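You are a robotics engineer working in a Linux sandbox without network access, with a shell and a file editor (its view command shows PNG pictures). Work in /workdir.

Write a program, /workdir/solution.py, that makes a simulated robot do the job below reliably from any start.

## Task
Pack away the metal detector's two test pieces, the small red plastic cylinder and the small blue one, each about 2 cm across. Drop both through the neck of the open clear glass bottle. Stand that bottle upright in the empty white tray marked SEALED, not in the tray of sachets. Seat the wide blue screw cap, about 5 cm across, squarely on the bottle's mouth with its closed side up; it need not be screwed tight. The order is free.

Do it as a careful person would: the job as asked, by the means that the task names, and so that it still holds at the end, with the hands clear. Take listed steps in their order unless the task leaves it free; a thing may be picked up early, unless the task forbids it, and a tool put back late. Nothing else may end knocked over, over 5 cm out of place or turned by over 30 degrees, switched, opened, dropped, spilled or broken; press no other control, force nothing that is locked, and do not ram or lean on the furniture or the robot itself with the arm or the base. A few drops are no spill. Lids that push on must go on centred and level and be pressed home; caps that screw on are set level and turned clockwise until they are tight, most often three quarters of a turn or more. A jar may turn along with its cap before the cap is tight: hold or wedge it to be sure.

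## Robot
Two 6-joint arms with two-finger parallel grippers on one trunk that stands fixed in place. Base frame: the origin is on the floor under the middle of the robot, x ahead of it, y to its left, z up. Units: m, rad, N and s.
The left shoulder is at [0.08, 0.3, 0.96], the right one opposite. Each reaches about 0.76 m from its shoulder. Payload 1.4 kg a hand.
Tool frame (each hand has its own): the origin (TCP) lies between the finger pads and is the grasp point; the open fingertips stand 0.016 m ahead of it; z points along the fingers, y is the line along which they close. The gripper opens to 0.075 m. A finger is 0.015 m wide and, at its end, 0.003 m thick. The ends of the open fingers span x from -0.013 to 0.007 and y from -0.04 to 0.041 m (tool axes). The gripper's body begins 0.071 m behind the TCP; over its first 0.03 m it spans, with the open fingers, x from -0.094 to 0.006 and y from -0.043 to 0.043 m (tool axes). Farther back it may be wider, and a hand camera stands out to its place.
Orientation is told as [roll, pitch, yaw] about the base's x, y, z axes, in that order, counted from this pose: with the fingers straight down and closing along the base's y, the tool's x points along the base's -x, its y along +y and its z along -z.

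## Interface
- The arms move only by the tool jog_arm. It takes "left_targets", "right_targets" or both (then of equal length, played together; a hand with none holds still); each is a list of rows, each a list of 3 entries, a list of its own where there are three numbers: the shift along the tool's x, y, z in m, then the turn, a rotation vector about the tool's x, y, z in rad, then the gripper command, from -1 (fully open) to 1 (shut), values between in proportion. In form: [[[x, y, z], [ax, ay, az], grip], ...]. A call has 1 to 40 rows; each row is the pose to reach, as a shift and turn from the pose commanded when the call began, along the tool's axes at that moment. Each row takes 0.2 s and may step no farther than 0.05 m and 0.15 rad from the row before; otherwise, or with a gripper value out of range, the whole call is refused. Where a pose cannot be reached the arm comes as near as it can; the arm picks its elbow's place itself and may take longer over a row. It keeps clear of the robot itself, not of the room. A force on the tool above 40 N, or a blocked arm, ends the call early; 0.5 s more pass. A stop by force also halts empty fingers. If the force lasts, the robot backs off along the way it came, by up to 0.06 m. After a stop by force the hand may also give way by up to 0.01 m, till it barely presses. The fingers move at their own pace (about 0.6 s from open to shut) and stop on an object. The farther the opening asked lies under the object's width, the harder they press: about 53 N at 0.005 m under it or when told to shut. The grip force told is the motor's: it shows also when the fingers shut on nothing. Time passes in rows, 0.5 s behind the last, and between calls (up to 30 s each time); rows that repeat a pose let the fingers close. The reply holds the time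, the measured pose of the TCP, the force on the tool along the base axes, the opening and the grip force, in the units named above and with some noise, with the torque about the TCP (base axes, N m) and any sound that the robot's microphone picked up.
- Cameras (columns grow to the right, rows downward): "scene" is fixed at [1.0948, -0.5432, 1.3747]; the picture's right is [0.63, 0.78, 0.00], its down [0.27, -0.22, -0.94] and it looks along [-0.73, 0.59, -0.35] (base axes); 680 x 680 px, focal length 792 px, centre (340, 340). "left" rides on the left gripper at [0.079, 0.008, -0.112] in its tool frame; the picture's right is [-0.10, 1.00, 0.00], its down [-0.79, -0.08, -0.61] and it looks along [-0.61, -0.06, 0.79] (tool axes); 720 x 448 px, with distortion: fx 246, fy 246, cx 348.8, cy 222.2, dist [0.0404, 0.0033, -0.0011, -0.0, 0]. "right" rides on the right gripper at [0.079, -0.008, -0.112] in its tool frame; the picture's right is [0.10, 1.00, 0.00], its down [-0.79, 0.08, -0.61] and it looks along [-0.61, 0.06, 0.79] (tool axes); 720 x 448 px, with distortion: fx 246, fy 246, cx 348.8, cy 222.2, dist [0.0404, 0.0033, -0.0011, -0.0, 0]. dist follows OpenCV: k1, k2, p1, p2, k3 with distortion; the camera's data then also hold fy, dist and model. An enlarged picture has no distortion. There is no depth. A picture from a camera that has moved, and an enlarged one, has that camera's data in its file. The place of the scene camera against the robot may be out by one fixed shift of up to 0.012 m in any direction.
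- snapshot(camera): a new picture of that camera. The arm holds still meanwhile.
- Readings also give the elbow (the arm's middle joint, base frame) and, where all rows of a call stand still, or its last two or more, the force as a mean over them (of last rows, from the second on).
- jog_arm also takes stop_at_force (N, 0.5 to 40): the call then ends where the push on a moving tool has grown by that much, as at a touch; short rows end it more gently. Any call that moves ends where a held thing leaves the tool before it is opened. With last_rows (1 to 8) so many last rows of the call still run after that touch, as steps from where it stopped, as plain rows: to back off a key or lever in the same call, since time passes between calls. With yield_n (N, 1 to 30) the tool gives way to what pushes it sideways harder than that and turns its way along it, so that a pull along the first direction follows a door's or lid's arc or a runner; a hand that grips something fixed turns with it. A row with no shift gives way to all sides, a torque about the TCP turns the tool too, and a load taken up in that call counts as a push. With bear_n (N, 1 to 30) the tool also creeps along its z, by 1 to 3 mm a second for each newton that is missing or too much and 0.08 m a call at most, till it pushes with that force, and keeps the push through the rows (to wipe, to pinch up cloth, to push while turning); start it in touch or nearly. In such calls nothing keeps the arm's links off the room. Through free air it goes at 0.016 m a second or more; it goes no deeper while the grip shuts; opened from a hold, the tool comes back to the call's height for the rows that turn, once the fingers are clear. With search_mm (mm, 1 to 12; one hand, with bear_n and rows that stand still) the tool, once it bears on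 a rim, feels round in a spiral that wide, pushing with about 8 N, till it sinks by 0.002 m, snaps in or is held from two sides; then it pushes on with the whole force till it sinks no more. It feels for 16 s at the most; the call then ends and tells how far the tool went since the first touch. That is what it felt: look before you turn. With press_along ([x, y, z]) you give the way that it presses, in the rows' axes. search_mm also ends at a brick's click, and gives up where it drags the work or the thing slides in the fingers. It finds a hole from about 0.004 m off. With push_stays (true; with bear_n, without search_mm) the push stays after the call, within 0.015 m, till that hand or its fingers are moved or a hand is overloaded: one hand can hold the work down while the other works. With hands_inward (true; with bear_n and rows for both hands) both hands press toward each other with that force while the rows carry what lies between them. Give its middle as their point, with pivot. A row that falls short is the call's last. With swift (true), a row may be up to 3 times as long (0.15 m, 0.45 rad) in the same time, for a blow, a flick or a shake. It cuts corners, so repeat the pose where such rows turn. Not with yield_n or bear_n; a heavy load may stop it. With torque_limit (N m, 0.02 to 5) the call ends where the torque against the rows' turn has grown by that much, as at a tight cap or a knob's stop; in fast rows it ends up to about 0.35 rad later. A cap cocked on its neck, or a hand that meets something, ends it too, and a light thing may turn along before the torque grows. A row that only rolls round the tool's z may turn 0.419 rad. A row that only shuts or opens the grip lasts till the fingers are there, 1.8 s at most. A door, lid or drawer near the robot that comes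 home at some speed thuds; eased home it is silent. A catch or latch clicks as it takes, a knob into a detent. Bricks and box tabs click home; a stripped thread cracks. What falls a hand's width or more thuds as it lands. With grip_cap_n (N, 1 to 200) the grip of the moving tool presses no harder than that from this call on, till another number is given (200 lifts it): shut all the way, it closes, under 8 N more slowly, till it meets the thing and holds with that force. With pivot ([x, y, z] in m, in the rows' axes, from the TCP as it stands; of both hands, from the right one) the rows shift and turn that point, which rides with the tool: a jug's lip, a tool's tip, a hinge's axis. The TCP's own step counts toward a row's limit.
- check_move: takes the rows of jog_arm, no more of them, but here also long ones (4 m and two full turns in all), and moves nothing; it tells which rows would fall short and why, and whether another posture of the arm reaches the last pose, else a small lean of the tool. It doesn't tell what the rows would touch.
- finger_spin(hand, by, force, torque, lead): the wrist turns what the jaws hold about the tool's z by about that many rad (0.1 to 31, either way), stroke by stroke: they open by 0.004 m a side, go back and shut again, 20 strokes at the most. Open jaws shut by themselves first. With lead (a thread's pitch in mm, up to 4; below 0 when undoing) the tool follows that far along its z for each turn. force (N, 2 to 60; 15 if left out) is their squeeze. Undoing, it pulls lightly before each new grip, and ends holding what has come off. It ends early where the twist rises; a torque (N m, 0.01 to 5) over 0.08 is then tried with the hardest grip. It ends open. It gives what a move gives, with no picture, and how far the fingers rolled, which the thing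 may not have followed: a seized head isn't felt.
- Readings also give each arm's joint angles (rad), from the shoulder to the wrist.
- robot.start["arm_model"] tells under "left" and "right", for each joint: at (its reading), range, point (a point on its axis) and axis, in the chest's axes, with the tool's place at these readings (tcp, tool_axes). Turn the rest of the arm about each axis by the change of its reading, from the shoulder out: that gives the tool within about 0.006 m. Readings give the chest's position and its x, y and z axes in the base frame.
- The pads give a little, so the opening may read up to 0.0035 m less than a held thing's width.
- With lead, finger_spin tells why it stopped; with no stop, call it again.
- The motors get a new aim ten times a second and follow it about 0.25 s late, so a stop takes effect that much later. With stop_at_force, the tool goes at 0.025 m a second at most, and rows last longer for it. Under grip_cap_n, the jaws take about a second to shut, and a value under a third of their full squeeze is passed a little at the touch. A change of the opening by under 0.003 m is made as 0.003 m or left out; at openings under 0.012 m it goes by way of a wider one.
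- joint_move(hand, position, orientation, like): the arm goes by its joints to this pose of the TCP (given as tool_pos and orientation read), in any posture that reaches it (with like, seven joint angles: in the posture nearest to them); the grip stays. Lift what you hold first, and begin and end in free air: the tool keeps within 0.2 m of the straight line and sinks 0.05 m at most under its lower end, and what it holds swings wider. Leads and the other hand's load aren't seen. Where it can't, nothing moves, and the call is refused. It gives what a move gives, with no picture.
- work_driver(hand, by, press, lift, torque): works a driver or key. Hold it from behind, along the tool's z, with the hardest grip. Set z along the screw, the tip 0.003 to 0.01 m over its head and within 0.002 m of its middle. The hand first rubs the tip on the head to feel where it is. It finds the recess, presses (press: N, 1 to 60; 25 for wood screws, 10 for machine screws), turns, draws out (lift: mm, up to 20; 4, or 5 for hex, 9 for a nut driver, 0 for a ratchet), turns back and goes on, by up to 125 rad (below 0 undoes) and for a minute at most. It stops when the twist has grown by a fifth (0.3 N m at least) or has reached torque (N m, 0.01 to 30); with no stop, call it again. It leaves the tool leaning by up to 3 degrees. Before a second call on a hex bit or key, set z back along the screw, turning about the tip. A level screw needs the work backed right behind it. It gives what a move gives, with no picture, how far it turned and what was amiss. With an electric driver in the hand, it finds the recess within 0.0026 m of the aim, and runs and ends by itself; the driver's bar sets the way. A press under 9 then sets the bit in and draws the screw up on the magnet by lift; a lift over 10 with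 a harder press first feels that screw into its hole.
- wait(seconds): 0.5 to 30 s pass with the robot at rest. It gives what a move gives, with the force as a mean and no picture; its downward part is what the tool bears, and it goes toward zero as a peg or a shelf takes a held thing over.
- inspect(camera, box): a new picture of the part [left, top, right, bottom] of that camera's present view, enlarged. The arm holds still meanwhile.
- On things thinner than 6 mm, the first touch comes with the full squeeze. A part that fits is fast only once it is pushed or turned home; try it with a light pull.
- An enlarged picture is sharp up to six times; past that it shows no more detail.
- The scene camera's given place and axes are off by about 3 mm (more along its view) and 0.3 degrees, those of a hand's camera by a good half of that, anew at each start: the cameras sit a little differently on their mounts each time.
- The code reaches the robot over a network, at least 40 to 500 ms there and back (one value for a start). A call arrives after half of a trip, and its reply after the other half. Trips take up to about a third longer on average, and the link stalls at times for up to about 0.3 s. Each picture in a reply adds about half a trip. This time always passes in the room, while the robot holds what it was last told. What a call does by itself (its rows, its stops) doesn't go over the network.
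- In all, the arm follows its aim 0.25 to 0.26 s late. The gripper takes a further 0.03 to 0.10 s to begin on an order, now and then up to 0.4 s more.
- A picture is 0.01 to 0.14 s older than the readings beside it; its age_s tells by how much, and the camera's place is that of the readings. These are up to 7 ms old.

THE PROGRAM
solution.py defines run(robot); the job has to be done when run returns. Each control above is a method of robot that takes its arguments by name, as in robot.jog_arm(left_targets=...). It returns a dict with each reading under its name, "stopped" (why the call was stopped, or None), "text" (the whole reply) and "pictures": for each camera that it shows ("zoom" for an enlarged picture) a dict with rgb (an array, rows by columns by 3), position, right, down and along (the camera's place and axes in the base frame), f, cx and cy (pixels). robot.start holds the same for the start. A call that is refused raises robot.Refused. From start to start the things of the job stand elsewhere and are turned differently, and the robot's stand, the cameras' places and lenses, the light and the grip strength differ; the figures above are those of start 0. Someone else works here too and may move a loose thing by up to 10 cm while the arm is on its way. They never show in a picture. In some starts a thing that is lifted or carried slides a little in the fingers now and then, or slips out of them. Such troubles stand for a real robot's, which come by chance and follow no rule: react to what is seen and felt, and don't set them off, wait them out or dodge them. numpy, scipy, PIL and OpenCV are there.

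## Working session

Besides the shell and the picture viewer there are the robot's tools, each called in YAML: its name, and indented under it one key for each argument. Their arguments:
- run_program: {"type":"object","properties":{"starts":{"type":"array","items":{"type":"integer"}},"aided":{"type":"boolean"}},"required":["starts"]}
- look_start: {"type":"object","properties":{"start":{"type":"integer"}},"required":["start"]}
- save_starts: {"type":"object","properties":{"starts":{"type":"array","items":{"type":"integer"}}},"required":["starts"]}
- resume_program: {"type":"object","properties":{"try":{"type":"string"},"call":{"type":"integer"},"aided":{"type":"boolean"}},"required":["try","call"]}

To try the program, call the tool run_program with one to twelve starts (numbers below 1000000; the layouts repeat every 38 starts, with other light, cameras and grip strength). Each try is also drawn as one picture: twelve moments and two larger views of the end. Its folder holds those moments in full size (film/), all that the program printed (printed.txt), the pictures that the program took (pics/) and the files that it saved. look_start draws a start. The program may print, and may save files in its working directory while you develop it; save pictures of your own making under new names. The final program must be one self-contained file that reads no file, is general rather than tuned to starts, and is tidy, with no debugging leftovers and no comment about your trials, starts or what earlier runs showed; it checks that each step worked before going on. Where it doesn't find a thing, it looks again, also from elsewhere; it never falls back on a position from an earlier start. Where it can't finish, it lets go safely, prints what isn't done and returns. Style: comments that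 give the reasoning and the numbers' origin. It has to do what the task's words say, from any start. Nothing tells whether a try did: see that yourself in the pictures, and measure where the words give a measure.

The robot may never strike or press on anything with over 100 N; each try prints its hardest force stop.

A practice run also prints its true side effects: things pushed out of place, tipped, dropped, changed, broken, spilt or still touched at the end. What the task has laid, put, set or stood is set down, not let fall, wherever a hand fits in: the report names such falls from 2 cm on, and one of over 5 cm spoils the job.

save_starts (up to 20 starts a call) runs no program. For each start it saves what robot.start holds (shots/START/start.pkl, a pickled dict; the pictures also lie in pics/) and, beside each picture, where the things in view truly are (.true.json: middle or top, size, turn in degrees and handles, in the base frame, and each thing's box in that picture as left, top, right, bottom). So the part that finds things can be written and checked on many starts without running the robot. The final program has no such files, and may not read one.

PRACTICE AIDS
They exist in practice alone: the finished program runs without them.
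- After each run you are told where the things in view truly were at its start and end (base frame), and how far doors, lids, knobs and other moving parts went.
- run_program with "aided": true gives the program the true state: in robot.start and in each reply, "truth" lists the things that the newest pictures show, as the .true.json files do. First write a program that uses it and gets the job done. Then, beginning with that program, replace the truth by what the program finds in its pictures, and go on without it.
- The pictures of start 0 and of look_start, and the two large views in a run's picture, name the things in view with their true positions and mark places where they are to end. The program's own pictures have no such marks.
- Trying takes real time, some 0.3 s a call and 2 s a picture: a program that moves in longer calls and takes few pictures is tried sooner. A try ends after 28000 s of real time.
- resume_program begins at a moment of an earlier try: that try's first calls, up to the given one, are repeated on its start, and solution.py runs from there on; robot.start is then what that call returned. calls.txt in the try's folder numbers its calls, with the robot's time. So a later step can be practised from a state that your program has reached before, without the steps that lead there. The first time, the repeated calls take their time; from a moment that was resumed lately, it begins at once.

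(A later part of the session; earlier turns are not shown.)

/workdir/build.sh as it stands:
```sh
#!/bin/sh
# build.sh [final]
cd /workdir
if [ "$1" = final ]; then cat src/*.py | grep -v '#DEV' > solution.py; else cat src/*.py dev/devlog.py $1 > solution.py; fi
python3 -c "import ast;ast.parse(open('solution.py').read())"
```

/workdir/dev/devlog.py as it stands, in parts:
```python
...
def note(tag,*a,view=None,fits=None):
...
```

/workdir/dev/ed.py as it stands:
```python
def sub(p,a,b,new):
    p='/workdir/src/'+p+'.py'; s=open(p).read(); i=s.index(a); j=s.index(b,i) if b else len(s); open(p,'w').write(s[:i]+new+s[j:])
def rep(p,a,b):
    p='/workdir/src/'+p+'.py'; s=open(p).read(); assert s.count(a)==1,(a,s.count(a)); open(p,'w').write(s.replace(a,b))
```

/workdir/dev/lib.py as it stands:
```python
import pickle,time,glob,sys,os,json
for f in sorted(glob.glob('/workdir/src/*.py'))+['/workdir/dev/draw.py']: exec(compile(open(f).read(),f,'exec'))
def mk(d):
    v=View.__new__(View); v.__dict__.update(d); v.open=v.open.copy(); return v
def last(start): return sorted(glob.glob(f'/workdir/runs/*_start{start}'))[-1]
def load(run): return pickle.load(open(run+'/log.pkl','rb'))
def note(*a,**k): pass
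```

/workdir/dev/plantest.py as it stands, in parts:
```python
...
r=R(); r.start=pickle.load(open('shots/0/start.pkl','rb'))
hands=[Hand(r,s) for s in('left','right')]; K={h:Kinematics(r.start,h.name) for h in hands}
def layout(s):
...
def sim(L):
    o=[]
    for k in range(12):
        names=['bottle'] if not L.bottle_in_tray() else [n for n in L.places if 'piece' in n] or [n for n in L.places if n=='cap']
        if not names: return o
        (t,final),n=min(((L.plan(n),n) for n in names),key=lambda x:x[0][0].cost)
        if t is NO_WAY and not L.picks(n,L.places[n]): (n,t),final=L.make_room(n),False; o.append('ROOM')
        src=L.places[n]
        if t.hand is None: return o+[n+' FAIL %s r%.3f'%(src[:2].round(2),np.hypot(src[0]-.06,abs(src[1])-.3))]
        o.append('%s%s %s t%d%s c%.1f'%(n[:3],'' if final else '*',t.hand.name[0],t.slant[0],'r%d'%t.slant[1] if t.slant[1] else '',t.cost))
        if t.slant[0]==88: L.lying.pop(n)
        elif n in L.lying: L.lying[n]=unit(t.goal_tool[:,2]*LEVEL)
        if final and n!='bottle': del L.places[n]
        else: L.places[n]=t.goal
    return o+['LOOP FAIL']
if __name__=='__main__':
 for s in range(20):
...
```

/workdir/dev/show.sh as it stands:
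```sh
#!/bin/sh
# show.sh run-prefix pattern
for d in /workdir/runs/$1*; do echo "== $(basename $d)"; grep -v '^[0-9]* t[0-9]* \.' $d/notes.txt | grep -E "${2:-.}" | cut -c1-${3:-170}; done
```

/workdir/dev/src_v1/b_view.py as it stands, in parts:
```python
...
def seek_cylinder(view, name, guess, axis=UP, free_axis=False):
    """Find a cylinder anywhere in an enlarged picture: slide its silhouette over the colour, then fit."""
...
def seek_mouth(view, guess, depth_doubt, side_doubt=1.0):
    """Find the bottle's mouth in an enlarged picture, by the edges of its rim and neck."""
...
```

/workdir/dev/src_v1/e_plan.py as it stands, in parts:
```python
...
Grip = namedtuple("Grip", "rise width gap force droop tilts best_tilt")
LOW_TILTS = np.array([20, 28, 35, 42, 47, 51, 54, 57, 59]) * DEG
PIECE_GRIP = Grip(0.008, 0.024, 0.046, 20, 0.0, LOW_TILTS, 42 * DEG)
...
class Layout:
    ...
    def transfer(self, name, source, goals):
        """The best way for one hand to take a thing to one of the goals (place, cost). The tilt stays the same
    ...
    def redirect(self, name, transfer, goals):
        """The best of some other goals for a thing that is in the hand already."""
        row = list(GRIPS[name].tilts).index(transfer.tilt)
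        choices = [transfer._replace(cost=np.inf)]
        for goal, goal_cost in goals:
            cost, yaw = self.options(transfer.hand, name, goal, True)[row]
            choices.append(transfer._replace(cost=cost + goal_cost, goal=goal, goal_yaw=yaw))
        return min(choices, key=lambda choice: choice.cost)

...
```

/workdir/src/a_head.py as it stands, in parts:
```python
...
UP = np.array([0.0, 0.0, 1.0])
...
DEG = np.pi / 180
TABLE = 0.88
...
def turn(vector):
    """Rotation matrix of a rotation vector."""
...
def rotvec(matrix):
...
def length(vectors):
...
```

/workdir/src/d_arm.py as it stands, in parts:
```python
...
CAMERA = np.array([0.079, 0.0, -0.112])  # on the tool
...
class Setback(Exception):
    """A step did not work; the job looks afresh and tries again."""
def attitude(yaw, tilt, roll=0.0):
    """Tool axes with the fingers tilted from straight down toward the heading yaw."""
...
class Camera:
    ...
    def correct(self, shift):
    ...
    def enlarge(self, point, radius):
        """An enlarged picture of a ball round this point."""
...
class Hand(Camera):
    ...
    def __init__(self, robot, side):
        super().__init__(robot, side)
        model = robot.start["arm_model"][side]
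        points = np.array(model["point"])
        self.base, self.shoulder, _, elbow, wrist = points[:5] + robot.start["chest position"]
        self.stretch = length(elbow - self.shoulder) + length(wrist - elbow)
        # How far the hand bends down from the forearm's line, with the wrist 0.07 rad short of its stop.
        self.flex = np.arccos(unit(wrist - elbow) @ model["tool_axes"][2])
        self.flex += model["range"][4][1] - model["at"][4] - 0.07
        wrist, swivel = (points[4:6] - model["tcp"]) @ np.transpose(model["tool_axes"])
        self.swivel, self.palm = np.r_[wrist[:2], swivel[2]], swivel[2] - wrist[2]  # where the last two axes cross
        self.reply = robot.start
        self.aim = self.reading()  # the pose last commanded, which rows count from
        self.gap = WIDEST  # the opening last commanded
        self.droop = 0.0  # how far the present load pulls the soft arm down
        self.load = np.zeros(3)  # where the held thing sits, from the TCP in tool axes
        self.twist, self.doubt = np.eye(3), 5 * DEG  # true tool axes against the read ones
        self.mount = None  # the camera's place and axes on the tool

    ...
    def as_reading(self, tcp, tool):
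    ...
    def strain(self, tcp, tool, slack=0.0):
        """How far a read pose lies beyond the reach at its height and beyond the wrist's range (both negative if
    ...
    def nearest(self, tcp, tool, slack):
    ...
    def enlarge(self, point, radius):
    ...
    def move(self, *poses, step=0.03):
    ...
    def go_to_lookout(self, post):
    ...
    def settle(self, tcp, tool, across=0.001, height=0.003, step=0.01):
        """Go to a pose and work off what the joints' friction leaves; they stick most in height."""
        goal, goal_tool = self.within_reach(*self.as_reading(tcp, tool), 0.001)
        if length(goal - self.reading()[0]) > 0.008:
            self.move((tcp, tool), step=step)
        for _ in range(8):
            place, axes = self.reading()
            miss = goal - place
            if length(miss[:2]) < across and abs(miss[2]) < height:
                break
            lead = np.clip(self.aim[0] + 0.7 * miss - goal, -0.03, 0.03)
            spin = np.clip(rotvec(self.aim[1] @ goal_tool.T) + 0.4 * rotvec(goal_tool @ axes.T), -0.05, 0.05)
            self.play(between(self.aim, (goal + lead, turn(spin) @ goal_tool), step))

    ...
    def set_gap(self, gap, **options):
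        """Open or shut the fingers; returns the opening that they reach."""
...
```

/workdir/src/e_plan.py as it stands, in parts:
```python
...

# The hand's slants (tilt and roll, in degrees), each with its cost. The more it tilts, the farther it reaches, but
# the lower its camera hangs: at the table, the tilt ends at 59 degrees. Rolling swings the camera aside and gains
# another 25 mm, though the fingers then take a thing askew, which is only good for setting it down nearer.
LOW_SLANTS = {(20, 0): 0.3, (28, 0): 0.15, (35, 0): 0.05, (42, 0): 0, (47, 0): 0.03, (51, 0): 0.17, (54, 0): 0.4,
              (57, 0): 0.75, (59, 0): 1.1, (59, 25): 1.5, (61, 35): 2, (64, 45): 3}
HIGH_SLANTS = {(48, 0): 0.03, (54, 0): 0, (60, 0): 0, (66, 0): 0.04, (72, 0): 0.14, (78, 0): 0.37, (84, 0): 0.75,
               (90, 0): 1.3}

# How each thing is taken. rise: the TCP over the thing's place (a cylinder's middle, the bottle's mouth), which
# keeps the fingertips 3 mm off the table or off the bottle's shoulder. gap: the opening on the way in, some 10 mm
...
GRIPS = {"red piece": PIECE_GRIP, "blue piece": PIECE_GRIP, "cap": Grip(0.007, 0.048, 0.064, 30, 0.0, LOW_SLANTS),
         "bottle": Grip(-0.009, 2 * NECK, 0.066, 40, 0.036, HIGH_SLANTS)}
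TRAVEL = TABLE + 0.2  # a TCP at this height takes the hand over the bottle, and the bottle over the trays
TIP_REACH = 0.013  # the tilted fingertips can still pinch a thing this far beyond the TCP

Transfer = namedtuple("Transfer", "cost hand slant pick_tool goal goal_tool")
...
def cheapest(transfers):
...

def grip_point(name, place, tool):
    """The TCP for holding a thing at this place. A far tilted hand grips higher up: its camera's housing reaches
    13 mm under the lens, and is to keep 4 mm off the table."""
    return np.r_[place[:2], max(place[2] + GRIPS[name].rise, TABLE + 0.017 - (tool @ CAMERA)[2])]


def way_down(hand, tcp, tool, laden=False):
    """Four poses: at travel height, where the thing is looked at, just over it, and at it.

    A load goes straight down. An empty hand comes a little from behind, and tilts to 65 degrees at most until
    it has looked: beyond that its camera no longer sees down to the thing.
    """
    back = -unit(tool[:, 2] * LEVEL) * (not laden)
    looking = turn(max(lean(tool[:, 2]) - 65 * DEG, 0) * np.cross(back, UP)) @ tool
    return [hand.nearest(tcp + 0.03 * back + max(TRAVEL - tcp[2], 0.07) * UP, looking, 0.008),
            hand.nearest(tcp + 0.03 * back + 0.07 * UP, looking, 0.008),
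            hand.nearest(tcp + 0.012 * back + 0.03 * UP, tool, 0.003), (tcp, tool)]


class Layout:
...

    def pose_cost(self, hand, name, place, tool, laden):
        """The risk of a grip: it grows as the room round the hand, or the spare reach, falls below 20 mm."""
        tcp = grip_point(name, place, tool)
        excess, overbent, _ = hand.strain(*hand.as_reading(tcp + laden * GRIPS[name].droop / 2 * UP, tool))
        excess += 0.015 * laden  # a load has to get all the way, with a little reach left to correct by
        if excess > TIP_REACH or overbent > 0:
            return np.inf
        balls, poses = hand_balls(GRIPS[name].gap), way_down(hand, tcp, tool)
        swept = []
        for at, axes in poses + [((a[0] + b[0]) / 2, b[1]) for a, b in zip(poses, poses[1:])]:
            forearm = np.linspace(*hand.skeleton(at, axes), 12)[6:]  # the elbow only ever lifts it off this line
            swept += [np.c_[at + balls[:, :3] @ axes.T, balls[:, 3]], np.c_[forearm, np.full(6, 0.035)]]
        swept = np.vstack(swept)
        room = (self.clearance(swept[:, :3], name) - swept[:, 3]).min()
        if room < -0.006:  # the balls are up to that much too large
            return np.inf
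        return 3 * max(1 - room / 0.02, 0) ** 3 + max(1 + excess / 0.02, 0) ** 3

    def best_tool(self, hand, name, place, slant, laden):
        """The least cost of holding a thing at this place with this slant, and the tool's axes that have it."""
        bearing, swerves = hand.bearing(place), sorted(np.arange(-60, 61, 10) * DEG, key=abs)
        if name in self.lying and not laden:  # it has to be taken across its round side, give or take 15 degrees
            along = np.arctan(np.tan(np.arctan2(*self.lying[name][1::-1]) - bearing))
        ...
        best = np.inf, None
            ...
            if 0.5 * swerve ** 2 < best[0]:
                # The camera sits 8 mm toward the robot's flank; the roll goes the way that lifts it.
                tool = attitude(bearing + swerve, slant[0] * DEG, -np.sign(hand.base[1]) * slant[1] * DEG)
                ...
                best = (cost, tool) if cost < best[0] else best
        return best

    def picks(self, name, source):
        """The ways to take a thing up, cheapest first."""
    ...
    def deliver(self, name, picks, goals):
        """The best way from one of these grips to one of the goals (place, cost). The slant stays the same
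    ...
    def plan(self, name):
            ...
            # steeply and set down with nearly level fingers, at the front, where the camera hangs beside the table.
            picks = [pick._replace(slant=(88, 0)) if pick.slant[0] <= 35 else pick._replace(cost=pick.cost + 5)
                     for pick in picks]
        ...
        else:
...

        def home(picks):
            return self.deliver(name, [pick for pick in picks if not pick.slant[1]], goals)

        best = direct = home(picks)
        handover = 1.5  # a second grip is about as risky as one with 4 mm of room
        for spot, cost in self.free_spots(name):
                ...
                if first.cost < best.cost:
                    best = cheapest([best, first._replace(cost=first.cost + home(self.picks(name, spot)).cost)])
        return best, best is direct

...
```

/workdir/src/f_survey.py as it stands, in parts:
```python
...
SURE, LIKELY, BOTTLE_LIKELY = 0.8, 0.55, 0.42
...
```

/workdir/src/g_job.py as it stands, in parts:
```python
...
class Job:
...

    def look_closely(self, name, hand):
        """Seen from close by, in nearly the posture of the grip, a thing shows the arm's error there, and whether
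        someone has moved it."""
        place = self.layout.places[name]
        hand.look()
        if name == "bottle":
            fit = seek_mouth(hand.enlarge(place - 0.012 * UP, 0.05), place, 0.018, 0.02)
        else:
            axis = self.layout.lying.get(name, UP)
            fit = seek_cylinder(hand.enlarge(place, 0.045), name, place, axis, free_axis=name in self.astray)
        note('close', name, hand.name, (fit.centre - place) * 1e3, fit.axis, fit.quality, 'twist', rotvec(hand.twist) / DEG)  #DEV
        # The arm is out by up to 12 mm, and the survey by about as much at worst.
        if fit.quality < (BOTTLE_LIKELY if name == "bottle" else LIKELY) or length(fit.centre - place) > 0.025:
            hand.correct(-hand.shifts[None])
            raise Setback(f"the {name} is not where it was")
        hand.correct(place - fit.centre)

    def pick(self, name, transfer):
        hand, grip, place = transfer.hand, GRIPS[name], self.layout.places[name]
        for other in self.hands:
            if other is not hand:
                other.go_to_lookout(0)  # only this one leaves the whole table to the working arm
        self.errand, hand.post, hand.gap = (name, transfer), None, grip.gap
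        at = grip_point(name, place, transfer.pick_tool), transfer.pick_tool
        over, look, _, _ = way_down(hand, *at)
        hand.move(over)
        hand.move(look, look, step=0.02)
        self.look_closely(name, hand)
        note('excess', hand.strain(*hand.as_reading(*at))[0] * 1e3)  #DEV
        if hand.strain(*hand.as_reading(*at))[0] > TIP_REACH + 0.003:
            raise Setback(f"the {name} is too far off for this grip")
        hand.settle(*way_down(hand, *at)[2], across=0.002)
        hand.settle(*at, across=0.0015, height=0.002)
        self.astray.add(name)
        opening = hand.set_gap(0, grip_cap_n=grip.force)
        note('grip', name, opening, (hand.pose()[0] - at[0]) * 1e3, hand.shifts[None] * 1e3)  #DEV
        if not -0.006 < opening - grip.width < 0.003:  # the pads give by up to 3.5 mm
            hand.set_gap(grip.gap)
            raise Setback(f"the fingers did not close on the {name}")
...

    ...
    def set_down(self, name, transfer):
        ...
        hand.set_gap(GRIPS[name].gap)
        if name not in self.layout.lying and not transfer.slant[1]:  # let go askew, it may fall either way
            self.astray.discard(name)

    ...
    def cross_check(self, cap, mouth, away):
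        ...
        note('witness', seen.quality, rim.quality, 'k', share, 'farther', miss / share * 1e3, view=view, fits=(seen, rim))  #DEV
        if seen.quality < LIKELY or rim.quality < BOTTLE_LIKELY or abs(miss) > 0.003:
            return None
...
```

```bash
cd /workdir && dev/show.sh 025_start57 'plan|close|excess|grip|setback|TRUE test|survey' 190 | head -60; dev/show.sh 025 'peck cap|witness|lower' 150 | grep -A1 -E 'peck|==|witness' | grep -v '^--'
```

```text
== 025_start57
7 t16   TRUE test piece (0.738 0.077 0.891) 0
7 t16   TRUE test piece (0.587 0.214 0.891) 0
20 t16 survey 0 () [0.756,0.183,1.016] red([0.592,0.214,0.891] [0.0,0.0,1.0] 2.845) blu([0.742,0.076,0.892] [0.0,0.0,1.0] 2.469) cap([0.637,0.267,0.891] [0.0,0.0,1.0] 2.854) ([-0.008,-0.001,
20 t16 plan bottle True left (84 0) 2.403 [0.64,-0.12,1.02]
24 t32 close bottle left [-1.0,4.6,3.1] [0.0,0.0,1.0] 0.611 twist [2.7,-1.4,-1.8]
24 t32 excess -50.059
29 t40 grip bottle 0.0357 [0.7,-0.8,5.2] [1.0,-4.6,-3.1]
66 t71 survey 0 () [0.638,-0.106,1.02] red([0.592,0.214,0.891] [0.0,0.0,1.0] 2.856) blu([0.741,0.077,0.892] [0.0,0.0,1.0] 2.496) cap([0.636,0.269,0.89] [0.0,0.0,1.0] 2.737) ([-0.008,-0.001,-
66 t71 plan red piece False left (42 0) 2.126 [0.602,0.1,0.891]
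70 t90 close red piece left [1.5,-2.8,-0.6] [0.0,0.0,1.0] 0.933 twist [2.5,-1.4,-2.3]
70 t90 excess -98.648
76 t98 grip red piece 0.022 [0.89,-0.617,-0.116] [-0.5,-1.8,-2.5]
95 t125   TRUE test piece (0.603 0.102 0.891) 0
111 t125 survey 0 () [0.638,-0.107,1.02] red([0.606,0.101,0.891] [0.0,0.0,1.0] 2.615) blu([0.741,0.076,0.892] [0.0,0.0,1.0] 2.474) cap([0.636,0.268,0.89] [0.0,0.0,1.0] 2.737) ([-0.007,-0.001
111 t125 plan red piece True right (54 0) 0.608 [0.638,-0.107,1.039]
115 t142 close red piece right [-2.9,0.0,1.8] [0.0,0.0,1.0] 0.897 twist [0.2,1.5,-4.5]
115 t142 excess -20.091
120 t149 grip red piece 0.023 [1.8,2.4,2.6] [2.9,-0.0,-1.8]
125 t159   TRUE test piece (0.636 -0.104 1.052) 2
136 t174   TRUE test piece (0.632 -0.108 0.900) 90
152 t174 survey 0 () [0.638,-0.107,1.02] blu([0.742,0.076,0.893] [0.0,0.0,1.0] 2.466) cap([0.636,0.268,0.891] [0.0,0.0,1.0] 2.751) ([-0.008,0.0,-0.004] [0.002,0.001,-0.0] [0.006,-0.001,-0.00
152 t174 plan blue piece False left (61 35) 5.353 [0.624,0.1,0.891]
156 t194 close blue piece left [2.0,-0.8,-2.1] [0.0,0.0,1.0] 0.924 twist [2.3,-0.9,-2.2]
156 t194 excess -0.099
168 t208 grip blue piece 0.0 [-1.3,2.4,8.9] [-2.5,-1.0,-0.4]
169 t209 setback the fingers did not close on the blue piece
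174 t219   TRUE test piece (0.736 0.071 0.891) 0
187 t219 survey 0 () [0.638,-0.108,1.02] blu([0.74,0.07,0.895] [0.0,0.0,1.0] 1.874) cap([0.636,0.269,0.893] [0.0,0.0,1.0] 2.747) ([-0.008,0.002,-0.002] [0.003,-0.0,0.002] [0.006,-0.001,-0.00
187 t219 plan blue piece False left (64 45) 5.488 [0.624,0.1,0.891]
191 t238 close blue piece left [1.4,-1.6,-0.4] [0.035,-0.003,0.999] 0.922 twist [2.2,-1.2,-1.9]
191 t238 excess -8.229
203 t252 grip blue piece 0.0 [1.6,0.1,7.7] [-3.9,0.6,-0.0]
204 t254 setback the fingers did not close on the blue piece
209 t264   TRUE test piece (0.733 0.062 0.891) 0
222 t264 survey 0 () [0.638,-0.108,1.02] blu([0.737,0.061,0.894] [0.0,0.0,1.0] 1.881) cap([0.636,0.268,0.893] [0.0,0.0,1.0] 2.747) ([-0.008,0.002,-0.003] [0.002,-0.001,0.0] [0.006,-0.001,-0.
222 t264 plan blue piece False left (64 45) 5.672 [0.626,0.1,0.891]
226 t284 close blue piece left [-0.358,0.474,-0.244] [0.032,-0.014,0.999] 0.924 twist [2.4,-1.2,-1.7]
226 t284 excess -8.307
238 t299 grip blue piece 0.0 [1.5,1.1,7.9] [-3.6,0.2,0.2]
239 t300 setback the fingers did not close on the blue piece
244 t310   TRUE test piece (0.726 0.046 0.891) 0
259 t310 survey 0 () [0.638,-0.108,1.02] blu([0.731,0.046,0.893] [0.0,0.0,1.0] 0.933) cap([0.636,0.268,0.893] [0.0,0.0,1.0] 2.743) ([-0.007,0.002,-0.001] [0.002,0.0,0.001] [0.006,-0.002,-0.0
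259 t310 plan blue piece False left (64 45) 5.547 [0.624,0.1,0.891]
263 t333 close blue piece left [-2.9,0.1,-1.5] [0.05,0.005,0.999] 0.655 twist [2.4,-0.6,-2.0]
263 t333 excess -16.407
275 t346 grip blue piece 0.0 [2.4,-1.6,8.5] [-0.7,0.0,1.8]
276 t348 setback the fingers did not close on the blue piece
281 t358   TRUE test piece (0.726 0.029 0.891) 0
296 t358 survey 0 () [0.638,-0.108,1.02] blu([0.731,0.03,0.893] [0.0,0.0,1.0] 0.931) cap([0.636,0.269,0.893] [0.0,0.0,1.0] 2.734) ([-0.008,0.001,-0.001] [0.002,0.001,0.0] [0.006,-0.001,-0.00
296 t358 plan blue piece False left (64 45) 7.800 [0.626,0.1,0.891]
300 t381 close blue piece left [-9.8,-2.4,3.7] [0.089,-0.004,0.996] 0.237 twist [2.4,-0.5,-2.0]
300 t381 setback the blue piece is not where it was
320 t391 survey 0 () [0.638,-0.108,1.02] blu([0.731,0.029,0.894] [0.0,0.0,1.0] 0.931) cap([0.637,0.268,0.893] [0.0,0.0,1.0] 2.730) ([-0.008,0.002,-0.003] [0.002,0.0,0.0] [0.007,-0.002,-0.003
320 t391 plan blue piece False left (64 45) 8.185 [0.626,0.1,0.891]
324 t413 close blue piece left [-11.5,-2.2,3.4] [0.101,0.004,0.995] 0.219 twist [2.3,-0.5,-2.1]
324 t413 setback the blue piece is not where it was
344 t423 survey 0 () [0.638,-0.11,1.02] blu([0.73,0.029,0.894] [0.0,0.0,1.0] 0.933) cap([0.636,0.268,0.893] [0.0,0.0,1.0] 2.738) ([-0.008,0.001,-0.003] [0.002,0.0,0.001] [0.006,-0.002,-0.003
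344 t423 plan blue piece False left (64 45) 8.018 [0.626,0.1,0.891]
348 t446 close blue piece left [-10.3,-2.3,4.6] [0.082,-0.011,0.997] 0.250 twist [2.2,-1.0,-2.1]
== 025_start12
46 t74 lower [-35.0,-32.9,-33.7,-33.0,-34.1,-33.3,-30.0,-25.3,-21.3,-16.8,-12.1,-7.9,-4.4,-1.1] 2.301
258 t405 witness 0.723 0.629 k -0.941 farther -0.347
261 t410 witness 0.709 0.599 k -0.941 farther -0.246
264 t416 witness 0.698 0.604 k -0.941 farther -0.049
267 t421 witness 0.700 0.602 k -0.941 farther 0.105
267 t421 peck cap [0.311,-0.135,0.08] [-0.224,-0.044,0.096] 0.000
272 t428 lower [-9.1,-8.4,-9.0,-8.9,-8.9,-10.3] -0.430
== 025_start18
50 t61 lower [-24.2,-24.7,-25.3,-25.0,-22.7,-23.2,-21.1,-20.9,-18.1,-13.7,-9.0,-4.7,-0.1] 5.938
173 t209 witness 0.727 0.591 k 0.969 farther 0.292
176 t214 witness 0.706 0.577 k 0.969 farther -0.047
179 t218 witness 0.627 0.577 k 0.969 farther 0.171
179 t218 peck cap [-0.301,0.407,0.933] [0.267,-0.043,0.156] 0.000
185 t224 lower [-6.0,-6.3,-7.0,-6.1,-4.4,-5.5,-6.2] 1.146
== 025_start40
50 t76 lower [-33.3,-33.4,-33.4,-32.7,-30.7,-25.8,-21.1,-16.6,-11.8,-7.3,-2.5] 13.501
190 t297 witness 0.467 0.659 k -0.901 farther 0.213
193 t303 witness 0.458 0.623 k -0.901 farther 0.090
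196 t308 witness 0.457 0.617 k -0.901 farther 0.251
196 t308 peck cap [0.213,-0.122,-0.842] [0.0] 0.000
202 t316 lower [-6.1,-5.3,-4.2,-5.8,-5.8,-5.7,-5.5] -0.723
== 025_start57
46 t62 lower [-42.0,-41.6,-39.9,-35.9,-31.2,-27.3,-22.2,-17.9,-12.7,-8.2,-3.9] 12.107
```

```bash
cd /workdir && ls runs/025_start57/film | head -20; sed -n '/^156 /,/^170 /p' runs/025_start57/notes.txt | cut -c1-150; python3 - <<'EOF'
exec(open('dev/plantest.py').read().replace("__main__","x"))
h=hands[0]; print(h.base,h.shoulder,h.stretch,h.swivel,h.palm, r.start['arm_model']['left']['range'])
rs=[]
for s in range(20):
    L=layout(s)
    for n,p in L.places.items(): rs.append((round(np.hypot(p[0]-h.base[0],abs(p[1])-.3),3),s,n))
print([x for x in sorted(rs)[::-1] if x[2]!='bottle'][:8]); print([x for x in sorted(rs)[::-1] if x[2]=='bottle'][:5])
for t in (54,57,59,60,61,62,63):
    tool=attitude(0,t*DEG); tcp=grip_point('red piece',np.array([.06+.7,.3,.891]),tool)
    tip=tool@np.array([.004,0,.016])
    print(t,'max r tcp %.4f'%(.7-h.strain(tcp,tool)[0]),'tcp h %.1f'%((tcp[2]-TABLE)*1e3),'tip',(tip*1e3).round(1))
EOF
```

```text
00_0s.png
01_42s.png
02_71s.png
03_121s.png
04_169s.png
05_249s.png
06_331s.png
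07_446s.png
08_488s.png
09_550s.png
10_611s.png
11_694s.png
156 t194 close blue piece left [2.0,-0.8,-2.1] [0.0,0.0,1.0] 0.924 twist [2.3,-0.9,-2.2]
156 t194 excess -0.099
157 t196 . l 5 [0.731,0.077,0.933] [-1.2,-1.7,7.1] [3.0,-4.8,-2.2] 0.0439
158 t197 . l 1 [0.732,0.078,0.928] [-0.7,-2.5,7.3] [3.3,-7.6,-2.6] 0.0439
159 t198 . l 3 [0.744,0.074,0.908] [0.2,-3.1,12.1] [2.3,-17.1,-5.6] 0.0439
160 t199 . l 1 [0.746,0.075,0.904] [2.8,-4.2,16.7] [-8.1,-36.0,-3.4] 0.0437
161 t199 . l 1 [0.747,0.077,0.904] [5.6,-4.4,21.6] [-27.5,-48.7,-1.2] 0.0437
162 t200 . l 1 [0.747,0.076,0.904] [8.1,-5.4,27.0] [-35.8,-62.1,1.2] 0.0439
163 t201 . l 1 [0.746,0.077,0.904] [10.2,-5.8,32.2] [-43.6,-76.1,4.5] 0.0439
164 t202 . l 1 [0.746,0.076,0.904] [12.3,-7.4,37.8] [-57.2,-92.8,4.5] 0.0439
165 t203 . l 1 [0.747,0.077,0.905] [14.9,-6.9,39.0] [-71.4,-102.0,11.0] 0.0439
166 t204 . l 1 [0.745,0.078,0.906] [15.8,-6.2,39.8] [-75.5,-106.0,17.9] 0.0439
167 t204 . l 1 [0.744,0.078,0.906] [16.4,-5.3,40.0] [-74.0,-105.6,22.3] 0.0439
168 t208 . l 3 [0.743,0.08,0.905] [14.8,-4.3,38.9] [-58.2,-100.5,13.3] 0.0
168 t208 grip blue piece 0.0 [-1.3,2.4,8.9] [-2.5,-1.0,-0.4]
169 t209 . l 3 [0.743,0.08,0.905] [14.7,-4.2,38.9] [-58.2,-100.5,13.3] 0.0441
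169 t209 setback the fingers did not close on the blue piece
170 t211 . l 7 [0.73,0.084,0.922] [-0.5,2.6,-13.0] [8.1,16.5,5.4] 0.0441
[0.0601 0.3    0.9191] [0.0801 0.2998 0.96  ] 0.5161298210798211 [-0.044  -0.0005 -0.1663] 0.07400694000000005 [[-2.58309, 3.01942], [-1.53589, 2.05949], [0.0, 0.0], [0.03491, 3.05433], [-1.53589, 1.53589], [0.03491, 3.10669], [-2.05949, 2.05949]]
[(np.float64(0.714), 19, 'blue piece'), (np.float64(0.681), 16, 'red piece'), (np.float64(0.668), 4, 'red piece'), (np.float64(0.667), 12, 'blue piece'), (np.float64(0.64), 13, 'blue piece'), (np.float64(0.623), 3, 'blue piece'), (np.float64(0.613), 15, 'blue piece'), (np.float64(0.612), 10, 'red piece')]
[(np.float64(0.735), 16, 'bottle'), (np.float64(0.729), 10, 'bottle'), (np.float64(0.723), 14, 'bottle'), (np.float64(0.715), 9, 'bottle'), (np.float64(0.698), 19, 'bottle')]
54 max r tcp 0.6916 tcp h 19.0 tip [ 10.6   0.  -12.6]
57 max r tcp 0.7019 tcp h 22.3 tip [ 11.2   0.  -12.1]
59 max r tcp 0.7080 tcp h 27.0 tip [ 11.7   0.  -11.7]
60 max r tcp 0.7110 tcp h 29.4 tip [ 11.9   0.  -11.5]
61 max r tcp 0.7139 tcp h 31.8 tip [ 12.1   0.  -11.3]
62 max r tcp 0.7168 tcp h 34.2 tip [ 12.2   0.  -11. ]
63 max r tcp 0.7196 tcp h 36.5 tip [ 12.4   0.  -10.8]
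```

```bash
cd /workdir && python3 - <<'EOF'
exec(open('dev/ed.py').read())
sub('e_plan',"# The hand's slants",'# How each thing','''# The hand's tilts from straight down, in degrees, each with its cost. A degree more gains 3 mm of reach, but the
# camera hangs 2.4 mm lower: for things on the table the tilt ends at 61 degrees, where the camera skims it.
LOW_TILTS = {20: 0.3, 28: 0.15, 35: 0.05, 42: 0, 47: 0.03, 51: 0.17, 54: 0.4, 57: 0.75, 59: 1.1, 61: 2.5}
HIGH_TILTS = {48: 0.03, 54: 0, 60: 0, 66: 0.04, 72: 0.14, 78: 0.37, 84: 0.75, 90: 1.3}

''')
s=open('src/e_plan.py').read().replace('LOW_SLANTS','LOW_TILTS').replace('HIGH_SLANTS','HIGH_TILTS'); open('src/e_plan.py','w').write(s)
rep('e_plan','TIP_REACH = 0.013  # the tilted fingertips can still pinch a thing this far beyond the TCP\n','')
sub('e_plan','def grip_point','def way_down','''def grip_point(name, place, tool):
    """The TCP for holding a thing at this place. A far tilted hand grips higher up, so that its camera's housing
    (13 mm under the lens) keeps 4 mm off the table; but at 28 mm the fingertips get only 5 mm of a piece."""
    return np.r_[place[:2], max(place[2] + GRIPS[name].rise, TABLE + min(0.017 - (tool @ CAMERA)[2], 0.028))]


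def tip_reach(name, tilt):
    """How far beyond the TCP's reach a thing may lie. The fingertips pinch 10 mm ahead of it; the last tilt is
    tried even beyond that, since the thing may truly be nearer by the errors of camera and arm."""
    return 0.022 if tilt == max(GRIPS[name].tilts) else 0.01


''')
rep('e_plan','''    def pose_cost(self, hand, name, place, tool, laden):''','''    def pose_cost(self, hand, name, place, yaw, tilt, laden):''')
rep('e_plan','''        tcp = grip_point(name, place, tool)
''','''        tool = attitude(yaw, tilt * DEG)
        tcp = grip_point(name, place, tool)
''')
rep('e_plan','''        excess += 0.015 * laden  # a load has to get all the way, with a little reach left to correct by
        if excess > TIP_REACH or overbent > 0:''','''        # A load has to get all the way, with a little reach left to correct by.
        if excess > (-0.002 if laden else tip_reach(name, tilt)) or overbent > 0:''')
rep('e_plan','max(1 + excess / 0.02, 0) ** 3','max(1 + (excess + 0.015 * laden) / 0.02, 0) ** 3')
sub('e_plan',"                # The camera sits 8 mm",'        return best\n\n    def picks','''                cost = self.pose_cost(hand, name, place, bearing + swerve, tilt, laden) + 0.5 * swerve ** 2
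                best = (cost, attitude(bearing + swerve, tilt * DEG)) if cost < best[0] else best
''')
rep('e_plan','pick._replace(slant=(88, 0)) if pick.slant[0] <= 35','pick._replace(tilt=88) if pick.tilt <= 35')
sub('e_plan','''
        def home(picks):''','        handover =','''        best = direct = self.deliver(name, picks, goals)
''')
rep('e_plan','''                    best = cheapest([best, first._replace(cost=first.cost + home(self.picks(name, spot)).cost)])''','''                    second = self.deliver(name, self.picks(name, spot), goals)
                    best = cheapest([best, first._replace(cost=first.cost + second.cost)])''')
s=open('src/e_plan.py').read().replace('slant','tilt'); open('src/e_plan.py','w').write(s)

sub('g_job','    def look_closely','        hand.settle(*way_down','''    def look_closely(self, name, hand):
        """Seen from close by, in nearly the posture of the grip, a thing shows the arm's error there. Returns
        whether it is still in its place."""
        place = self.layout.places[name]
        hand.look()
        if name == "bottle":
            fit = seek_mouth(hand.enlarge(place - 0.012 * UP, 0.05), place, 0.018, 0.02)
        else:
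            axis = self.layout.lying.get(name, UP)
            fit = seek_cylinder(hand.enlarge(place, 0.045), name, place, axis, free_axis=name in self.astray)
        note('close', name, hand.name, (fit.centre - place) * 1e3, fit.axis, fit.quality, 'twist', rotvec(hand.twist) / DEG)  #DEV
        # The arm is out by up to 12 mm, and the survey by about as much at worst.
        if fit.quality < (BOTTLE_LIKELY if name == "bottle" else LIKELY) or length(fit.centre - place) > 0.025:
            return False
        hand.correct(place - fit.centre)
        return True

    def pick(self, name, transfer):
        hand, grip, place = transfer.hand, GRIPS[name], self.layout.places[name]
        for other in self.hands:
            if other is not hand:
                other.go_to_lookout(0)  # only this one leaves the whole table to the working arm
        self.errand, hand.post, hand.gap = (name, transfer), None, grip.gap
        at = grip_point(name, place, transfer.pick_tool), transfer.pick_tool
        over, look, _, _ = way_down(hand, *at)
        hand.move(over)
        # The second look is from higher up and more steeply, in case a tray's wall hides the thing's foot.
        for pose in look, hand.nearest(look[0] + 0.035 * UP, look[1] @ turn([0, 10 * DEG, 0]), 0.008):
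            hand.move(pose, pose, step=0.02)
            if self.look_closely(name, hand):
                break
        else:
            hand.shifts.pop(None)  # the error learnt at an earlier thing may be to blame
            raise Setback(f"the {name} is not where it was")
        note('excess', hand.strain(*hand.as_reading(*at))[0] * 1e3)  #DEV
        if hand.strain(*hand.as_reading(*at))[0] > tip_reach(name, transfer.tilt):
            raise Setback(f"the {name} is too far off for this grip")
''')
rep('g_job',''' and not transfer.slant[1]:  # let go askew, it may fall either way''',''':  # a toppled piece is let go on its edge, and may fall either way''')
rep('g_job','transfer.slant','transfer.tilt')
rep('g_job','if seen.quality < LIKELY or rim.quality < BOTTLE_LIKELY or abs(miss) > 0.003:','if min(seen.quality, rim.quality) < BOTTLE_LIKELY or abs(miss) > 0.003:  # a finger hides part of the cap')
rep('d_arm','lead = np.clip(self.aim[0] + 0.7 * miss - goal, -0.03, 0.03)','lead = np.clip(self.aim[0] + 0.7 * miss - goal, [-0.03, -0.03, -0.008], 0.03)  # no leaning on the table')
s=open('dev/plantest.py').read().replace("t.slant[0],'r%d'%t.slant[1] if t.slant[1] else ''","t.tilt,''").replace('t.slant[0]','t.tilt'); open('dev/plantest.py','w').write(s)
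EOF
./build.sh && python3 dev/plantest.py
```

```text
0 bot l t60 c0.0 | blu r t47 c0.1 | red r t47 c0.5 | cap r t51 c0.4 0.6s
1 bot l t66 c0.0 | red r t47 c0.1 | blu r t42 c0.2 | cap l t54 c0.7 0.5s
2 bot l t60 c0.0 | blu r t47 c0.1 | red r t47 c0.1 | cap r t47 c0.0 0.4s
3 bot l t66 c0.1 | red r t47 c0.1 | blu r t51 c0.7 | cap r t51 c0.2 0.6s
4 bot l t84 c1.1 | blu r t47 c0.1 | red r t54 c0.6 | cap* l t42 c1.5 | cap r t42 c0.0 0.8s
5 bot l t72 c0.2 | blu r t47 c0.1 | red r t51 c0.3 | cap* l t28 c2.5 | cap r t42 c0.0 1.0s
6 bot l t72 c0.2 | blu r t47 c0.1 | red r t47 c0.1 | cap r t47 c0.0 0.4s
7 bot l t60 c0.0 | red r t47 c0.1 | blu r t42 c0.4 | cap r t47 c0.0 0.5s
8 bot r t54 c0.0 | red r t47 c0.2 | blu r t51 c2.1 | cap r t47 c0.0 0.7s
9 bot l t72 c0.3 | blu l t54 c0.7 | red l t54 c0.8 | cap l t54 c0.8 0.5s
10 bot l t78 c0.5 | blu r t47 c0.1 | red r t51 c0.3 | cap r t57 c0.8 0.4s
11 bot l t72 c0.5 | red r t47 c0.1 | blu r t57 c1.1 | cap* l t42 c1.5 | cap r t47 c0.0 0.7s
12 bot* l t66 c2.6 | bot r t54 c1.1 | red r t51 c0.3 | blu r t59 c1.3 | cap* l t47 c1.7 | cap r t51 c0.2 4.7s
13 bot* l t66 c2.2 | bot r t54 c0.6 | red r t57 c0.8 | blu r t59 c1.7 | cap* l t42 c1.7 | cap r t51 c0.2 2.7s
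14 bot r t78 c0.4 | blu r t47 c0.1 | red r t47 c0.1 | cap r t42 c0.0 0.4s
15 bot r t72 c0.2 | blu r t47 c0.2 | red r t47 c0.4 | cap r t51 c0.2 0.8s
16 bot r t78 c0.6 | blu r t47 c0.1 | red r t54 c0.6 | cap r t54 c0.6 0.4s
17 bot l t66 c0.1 | red r t47 c0.1 | blu r t47 c0.2 | cap r t51 c0.2 0.6s
18 bot r t60 c0.0 | red r t47 c0.1 | blu r t47 c0.3 | cap r t42 c0.0 0.6s
19 bot l t78 c2.0 | red* l t42 c2.0 | red r t54 c0.5 | blu* l t59 c5.6 | blu r t57 c0.8 | cap* l t42 c2.4 | cap r t57 c0.8 7.6s
```

run_program:
  starts: [57,133]
  aided: true

```text
start 57: the program ran to its end; ended at 406 s after 322 calls; force stops 0; side effects: none; picture: runs/026_start57/film.png
truly, at the start (base frame, m): test piece middle [0.738, 0.077, 0.891], turned -84.0 degrees; lab bottle middle [0.749, 0.187, 0.948], turned 153.0 degrees; test piece middle [0.587, 0.214, 0.891], turned -48.0 degrees; tray middle [0.674, -0.087, 0.9], turned -114.0 degrees; cap middle [0.63, 0.267, 0.893], turned 90.0 degrees; powder sachet middle [0.629, 0.396, 0.888], turned 89.0 degrees; powder sachet middle [0.627, 0.467, 0.888], turned 88.0 degrees; powder sachet middle [0.627, 0.467, 0.896], turned 87.0 degrees; desiccant canister middle [0.678, -0.422, 0.894], turned -72.0 degrees; desiccant dish middle [0.7, -0.4, 0.891], turned 90.0 degrees; powder sachet middle [0.627, 0.534, 0.888], turned 93.0 degrees; powder sachet middle [0.627, 0.534, 0.896], turned 90.0 degrees; powder sachet middle [0.714, 0.396, 0.896], turned 92.0 degrees; tray middle [0.67, 0.5, 0.895], turned -90.0 degrees; desiccant canister middle [0.721, -0.421, 0.894], turned -154.0 degrees; powder sachet middle [0.715, 0.465, 0.888], turned 89.0 degrees
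truly, at the end (base frame, m): lab bottle middle [0.634, -0.111, 0.952], turned 127.0 degrees; tray middle [0.674, -0.087, 0.9], turned -114.0 degrees; cap middle [0.634, -0.111, 1.017], turned 57.0 degrees
truly, parts that move: metal detector reject flap turns from 0 (shut) to 50 (open) degrees: -0 at the start, -0 to -0 on the way, -0 at the end; metal detector main switch turns from 0 (shut) to 90 (open) degrees: 0 at the start, 0 to 0 on the way, 0 at the end
Done.

start 133: the program ran to its end; ended at 472 s after 316 calls; force stops 0; side effects: none; picture: runs/026_start133/film.png
truly, at the start (base frame, m): test piece middle [0.738, 0.077, 0.891], turned -84.0 degrees; lab bottle middle [0.749, 0.187, 0.948], turned 153.0 degrees; test piece middle [0.587, 0.214, 0.891], turned -48.0 degrees; tray middle [0.674, -0.087, 0.9], turned -114.0 degrees; cap middle [0.63, 0.267, 0.893], turned 90.0 degrees; powder sachet middle [0.629, 0.396, 0.888], turned 89.0 degrees; powder sachet middle [0.627, 0.467, 0.888], turned 88.0 degrees; powder sachet middle [0.627, 0.467, 0.896], turned 87.0 degrees; desiccant canister middle [0.678, -0.422, 0.894], turned -72.0 degrees; desiccant dish middle [0.7, -0.4, 0.891], turned 90.0 degrees; powder sachet middle [0.627, 0.534, 0.888], turned 93.0 degrees; powder sachet middle [0.627, 0.534, 0.896], turned 90.0 degrees; powder sachet middle [0.714, 0.396, 0.896], turned 92.0 degrees; tray middle [0.67, 0.5, 0.895], turned -90.0 degrees; desiccant canister middle [0.721, -0.421, 0.894], turned -154.0 degrees; powder sachet middle [0.715, 0.465, 0.888], turned 89.0 degrees
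truly, at the end (base frame, m): lab bottle middle [0.644, -0.098, 0.952], turned 129.0 degrees; tray middle [0.674, -0.087, 0.9], turned -114.0 degrees; cap middle [0.644, -0.098, 1.017], turned 67.0 degrees
truly, parts that move: metal detector reject flap turns from 0 (shut) to 50 (open) degrees: -0 at the start, -0 to -0 on the way, -0 at the end; metal detector main switch turns from 0 (shut) to 90 (open) degrees: 0 at the start, 0 to 0 on the way, 0 at the end
Done.
```

```bash
cd /workdir && rm -rf dev/src_v2 && cp -r src dev/src_v2 && dev/show.sh 026 'plan|excess|grip|peck cap' 110 | grep -A2 -E '==|plan blue|peck' | grep -v '^--'; cat > dev/t_drop.py <<'EOF'

_pick=Job.pick; _dropped=set()
def pick(self,name,transfer):
    _pick(self,name,transfer)
    if name!='bottle' and name not in _dropped:
        _dropped.add(name); h=transfer.hand
        p=self.layout.places[name]
        h.move(h.nearest(p+(.06 if name!='cap' else .05)*UP,transfer.pick_tool@turn([0,0,1.3 if name!='cap' else .2]),.01))
        h.set_gap(.07); h.set_gap(0)
        raise Setback('TEST DROP '+name)
Job.pick=pick
EOF
./build.sh dev/t_drop.py
```

```text
== 026_start133
21 t17 plan bottle True left 78 2.313 [0.648,-0.096,1.02]
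25 t38 excess -40.572
156 t214 plan blue piece False left 61 6.988 [0.624,0.1,0.891]
160 t238 excess 5.287
177 t258 grip blue piece 0.0223 [-5.9,4.6,3.1] [-0.1,4.6,-2.8]
208 t289 plan blue piece True right 57 1.007 [0.648,-0.097,1.039]
212 t308 excess -14.501
219 t318 grip blue piece 0.0228 [0.841,0.323,-1.171] [-0.373,0.429,-1.408]
300 t449 peck cap [-0.1,-0.8,-2.0] [-0.208,0.24] 0.000
== 026_start57
20 t16 plan bottle True left 84 2.403 [0.64,-0.12,1.02]
24 t32 excess -50.063
156 t180 plan blue piece False left 61 7.422 [0.624,0.1,0.891]
160 t200 excess 11.722
173 t214 grip blue piece 0.0222 [-12.4,4.5,4.6] [-5.7,0.6,-2.0]
206 t242 plan blue piece True right 57 0.838 [0.642,-0.111,1.039]
210 t258 excess -15.044
222 t271 grip blue piece 0.023 [-0.4,-1.3,-1.7] [4.2,1.8,-1.5]
306 t387 peck cap [-0.054,-0.276,1.047] [-1.484,-0.508] 0.000
```

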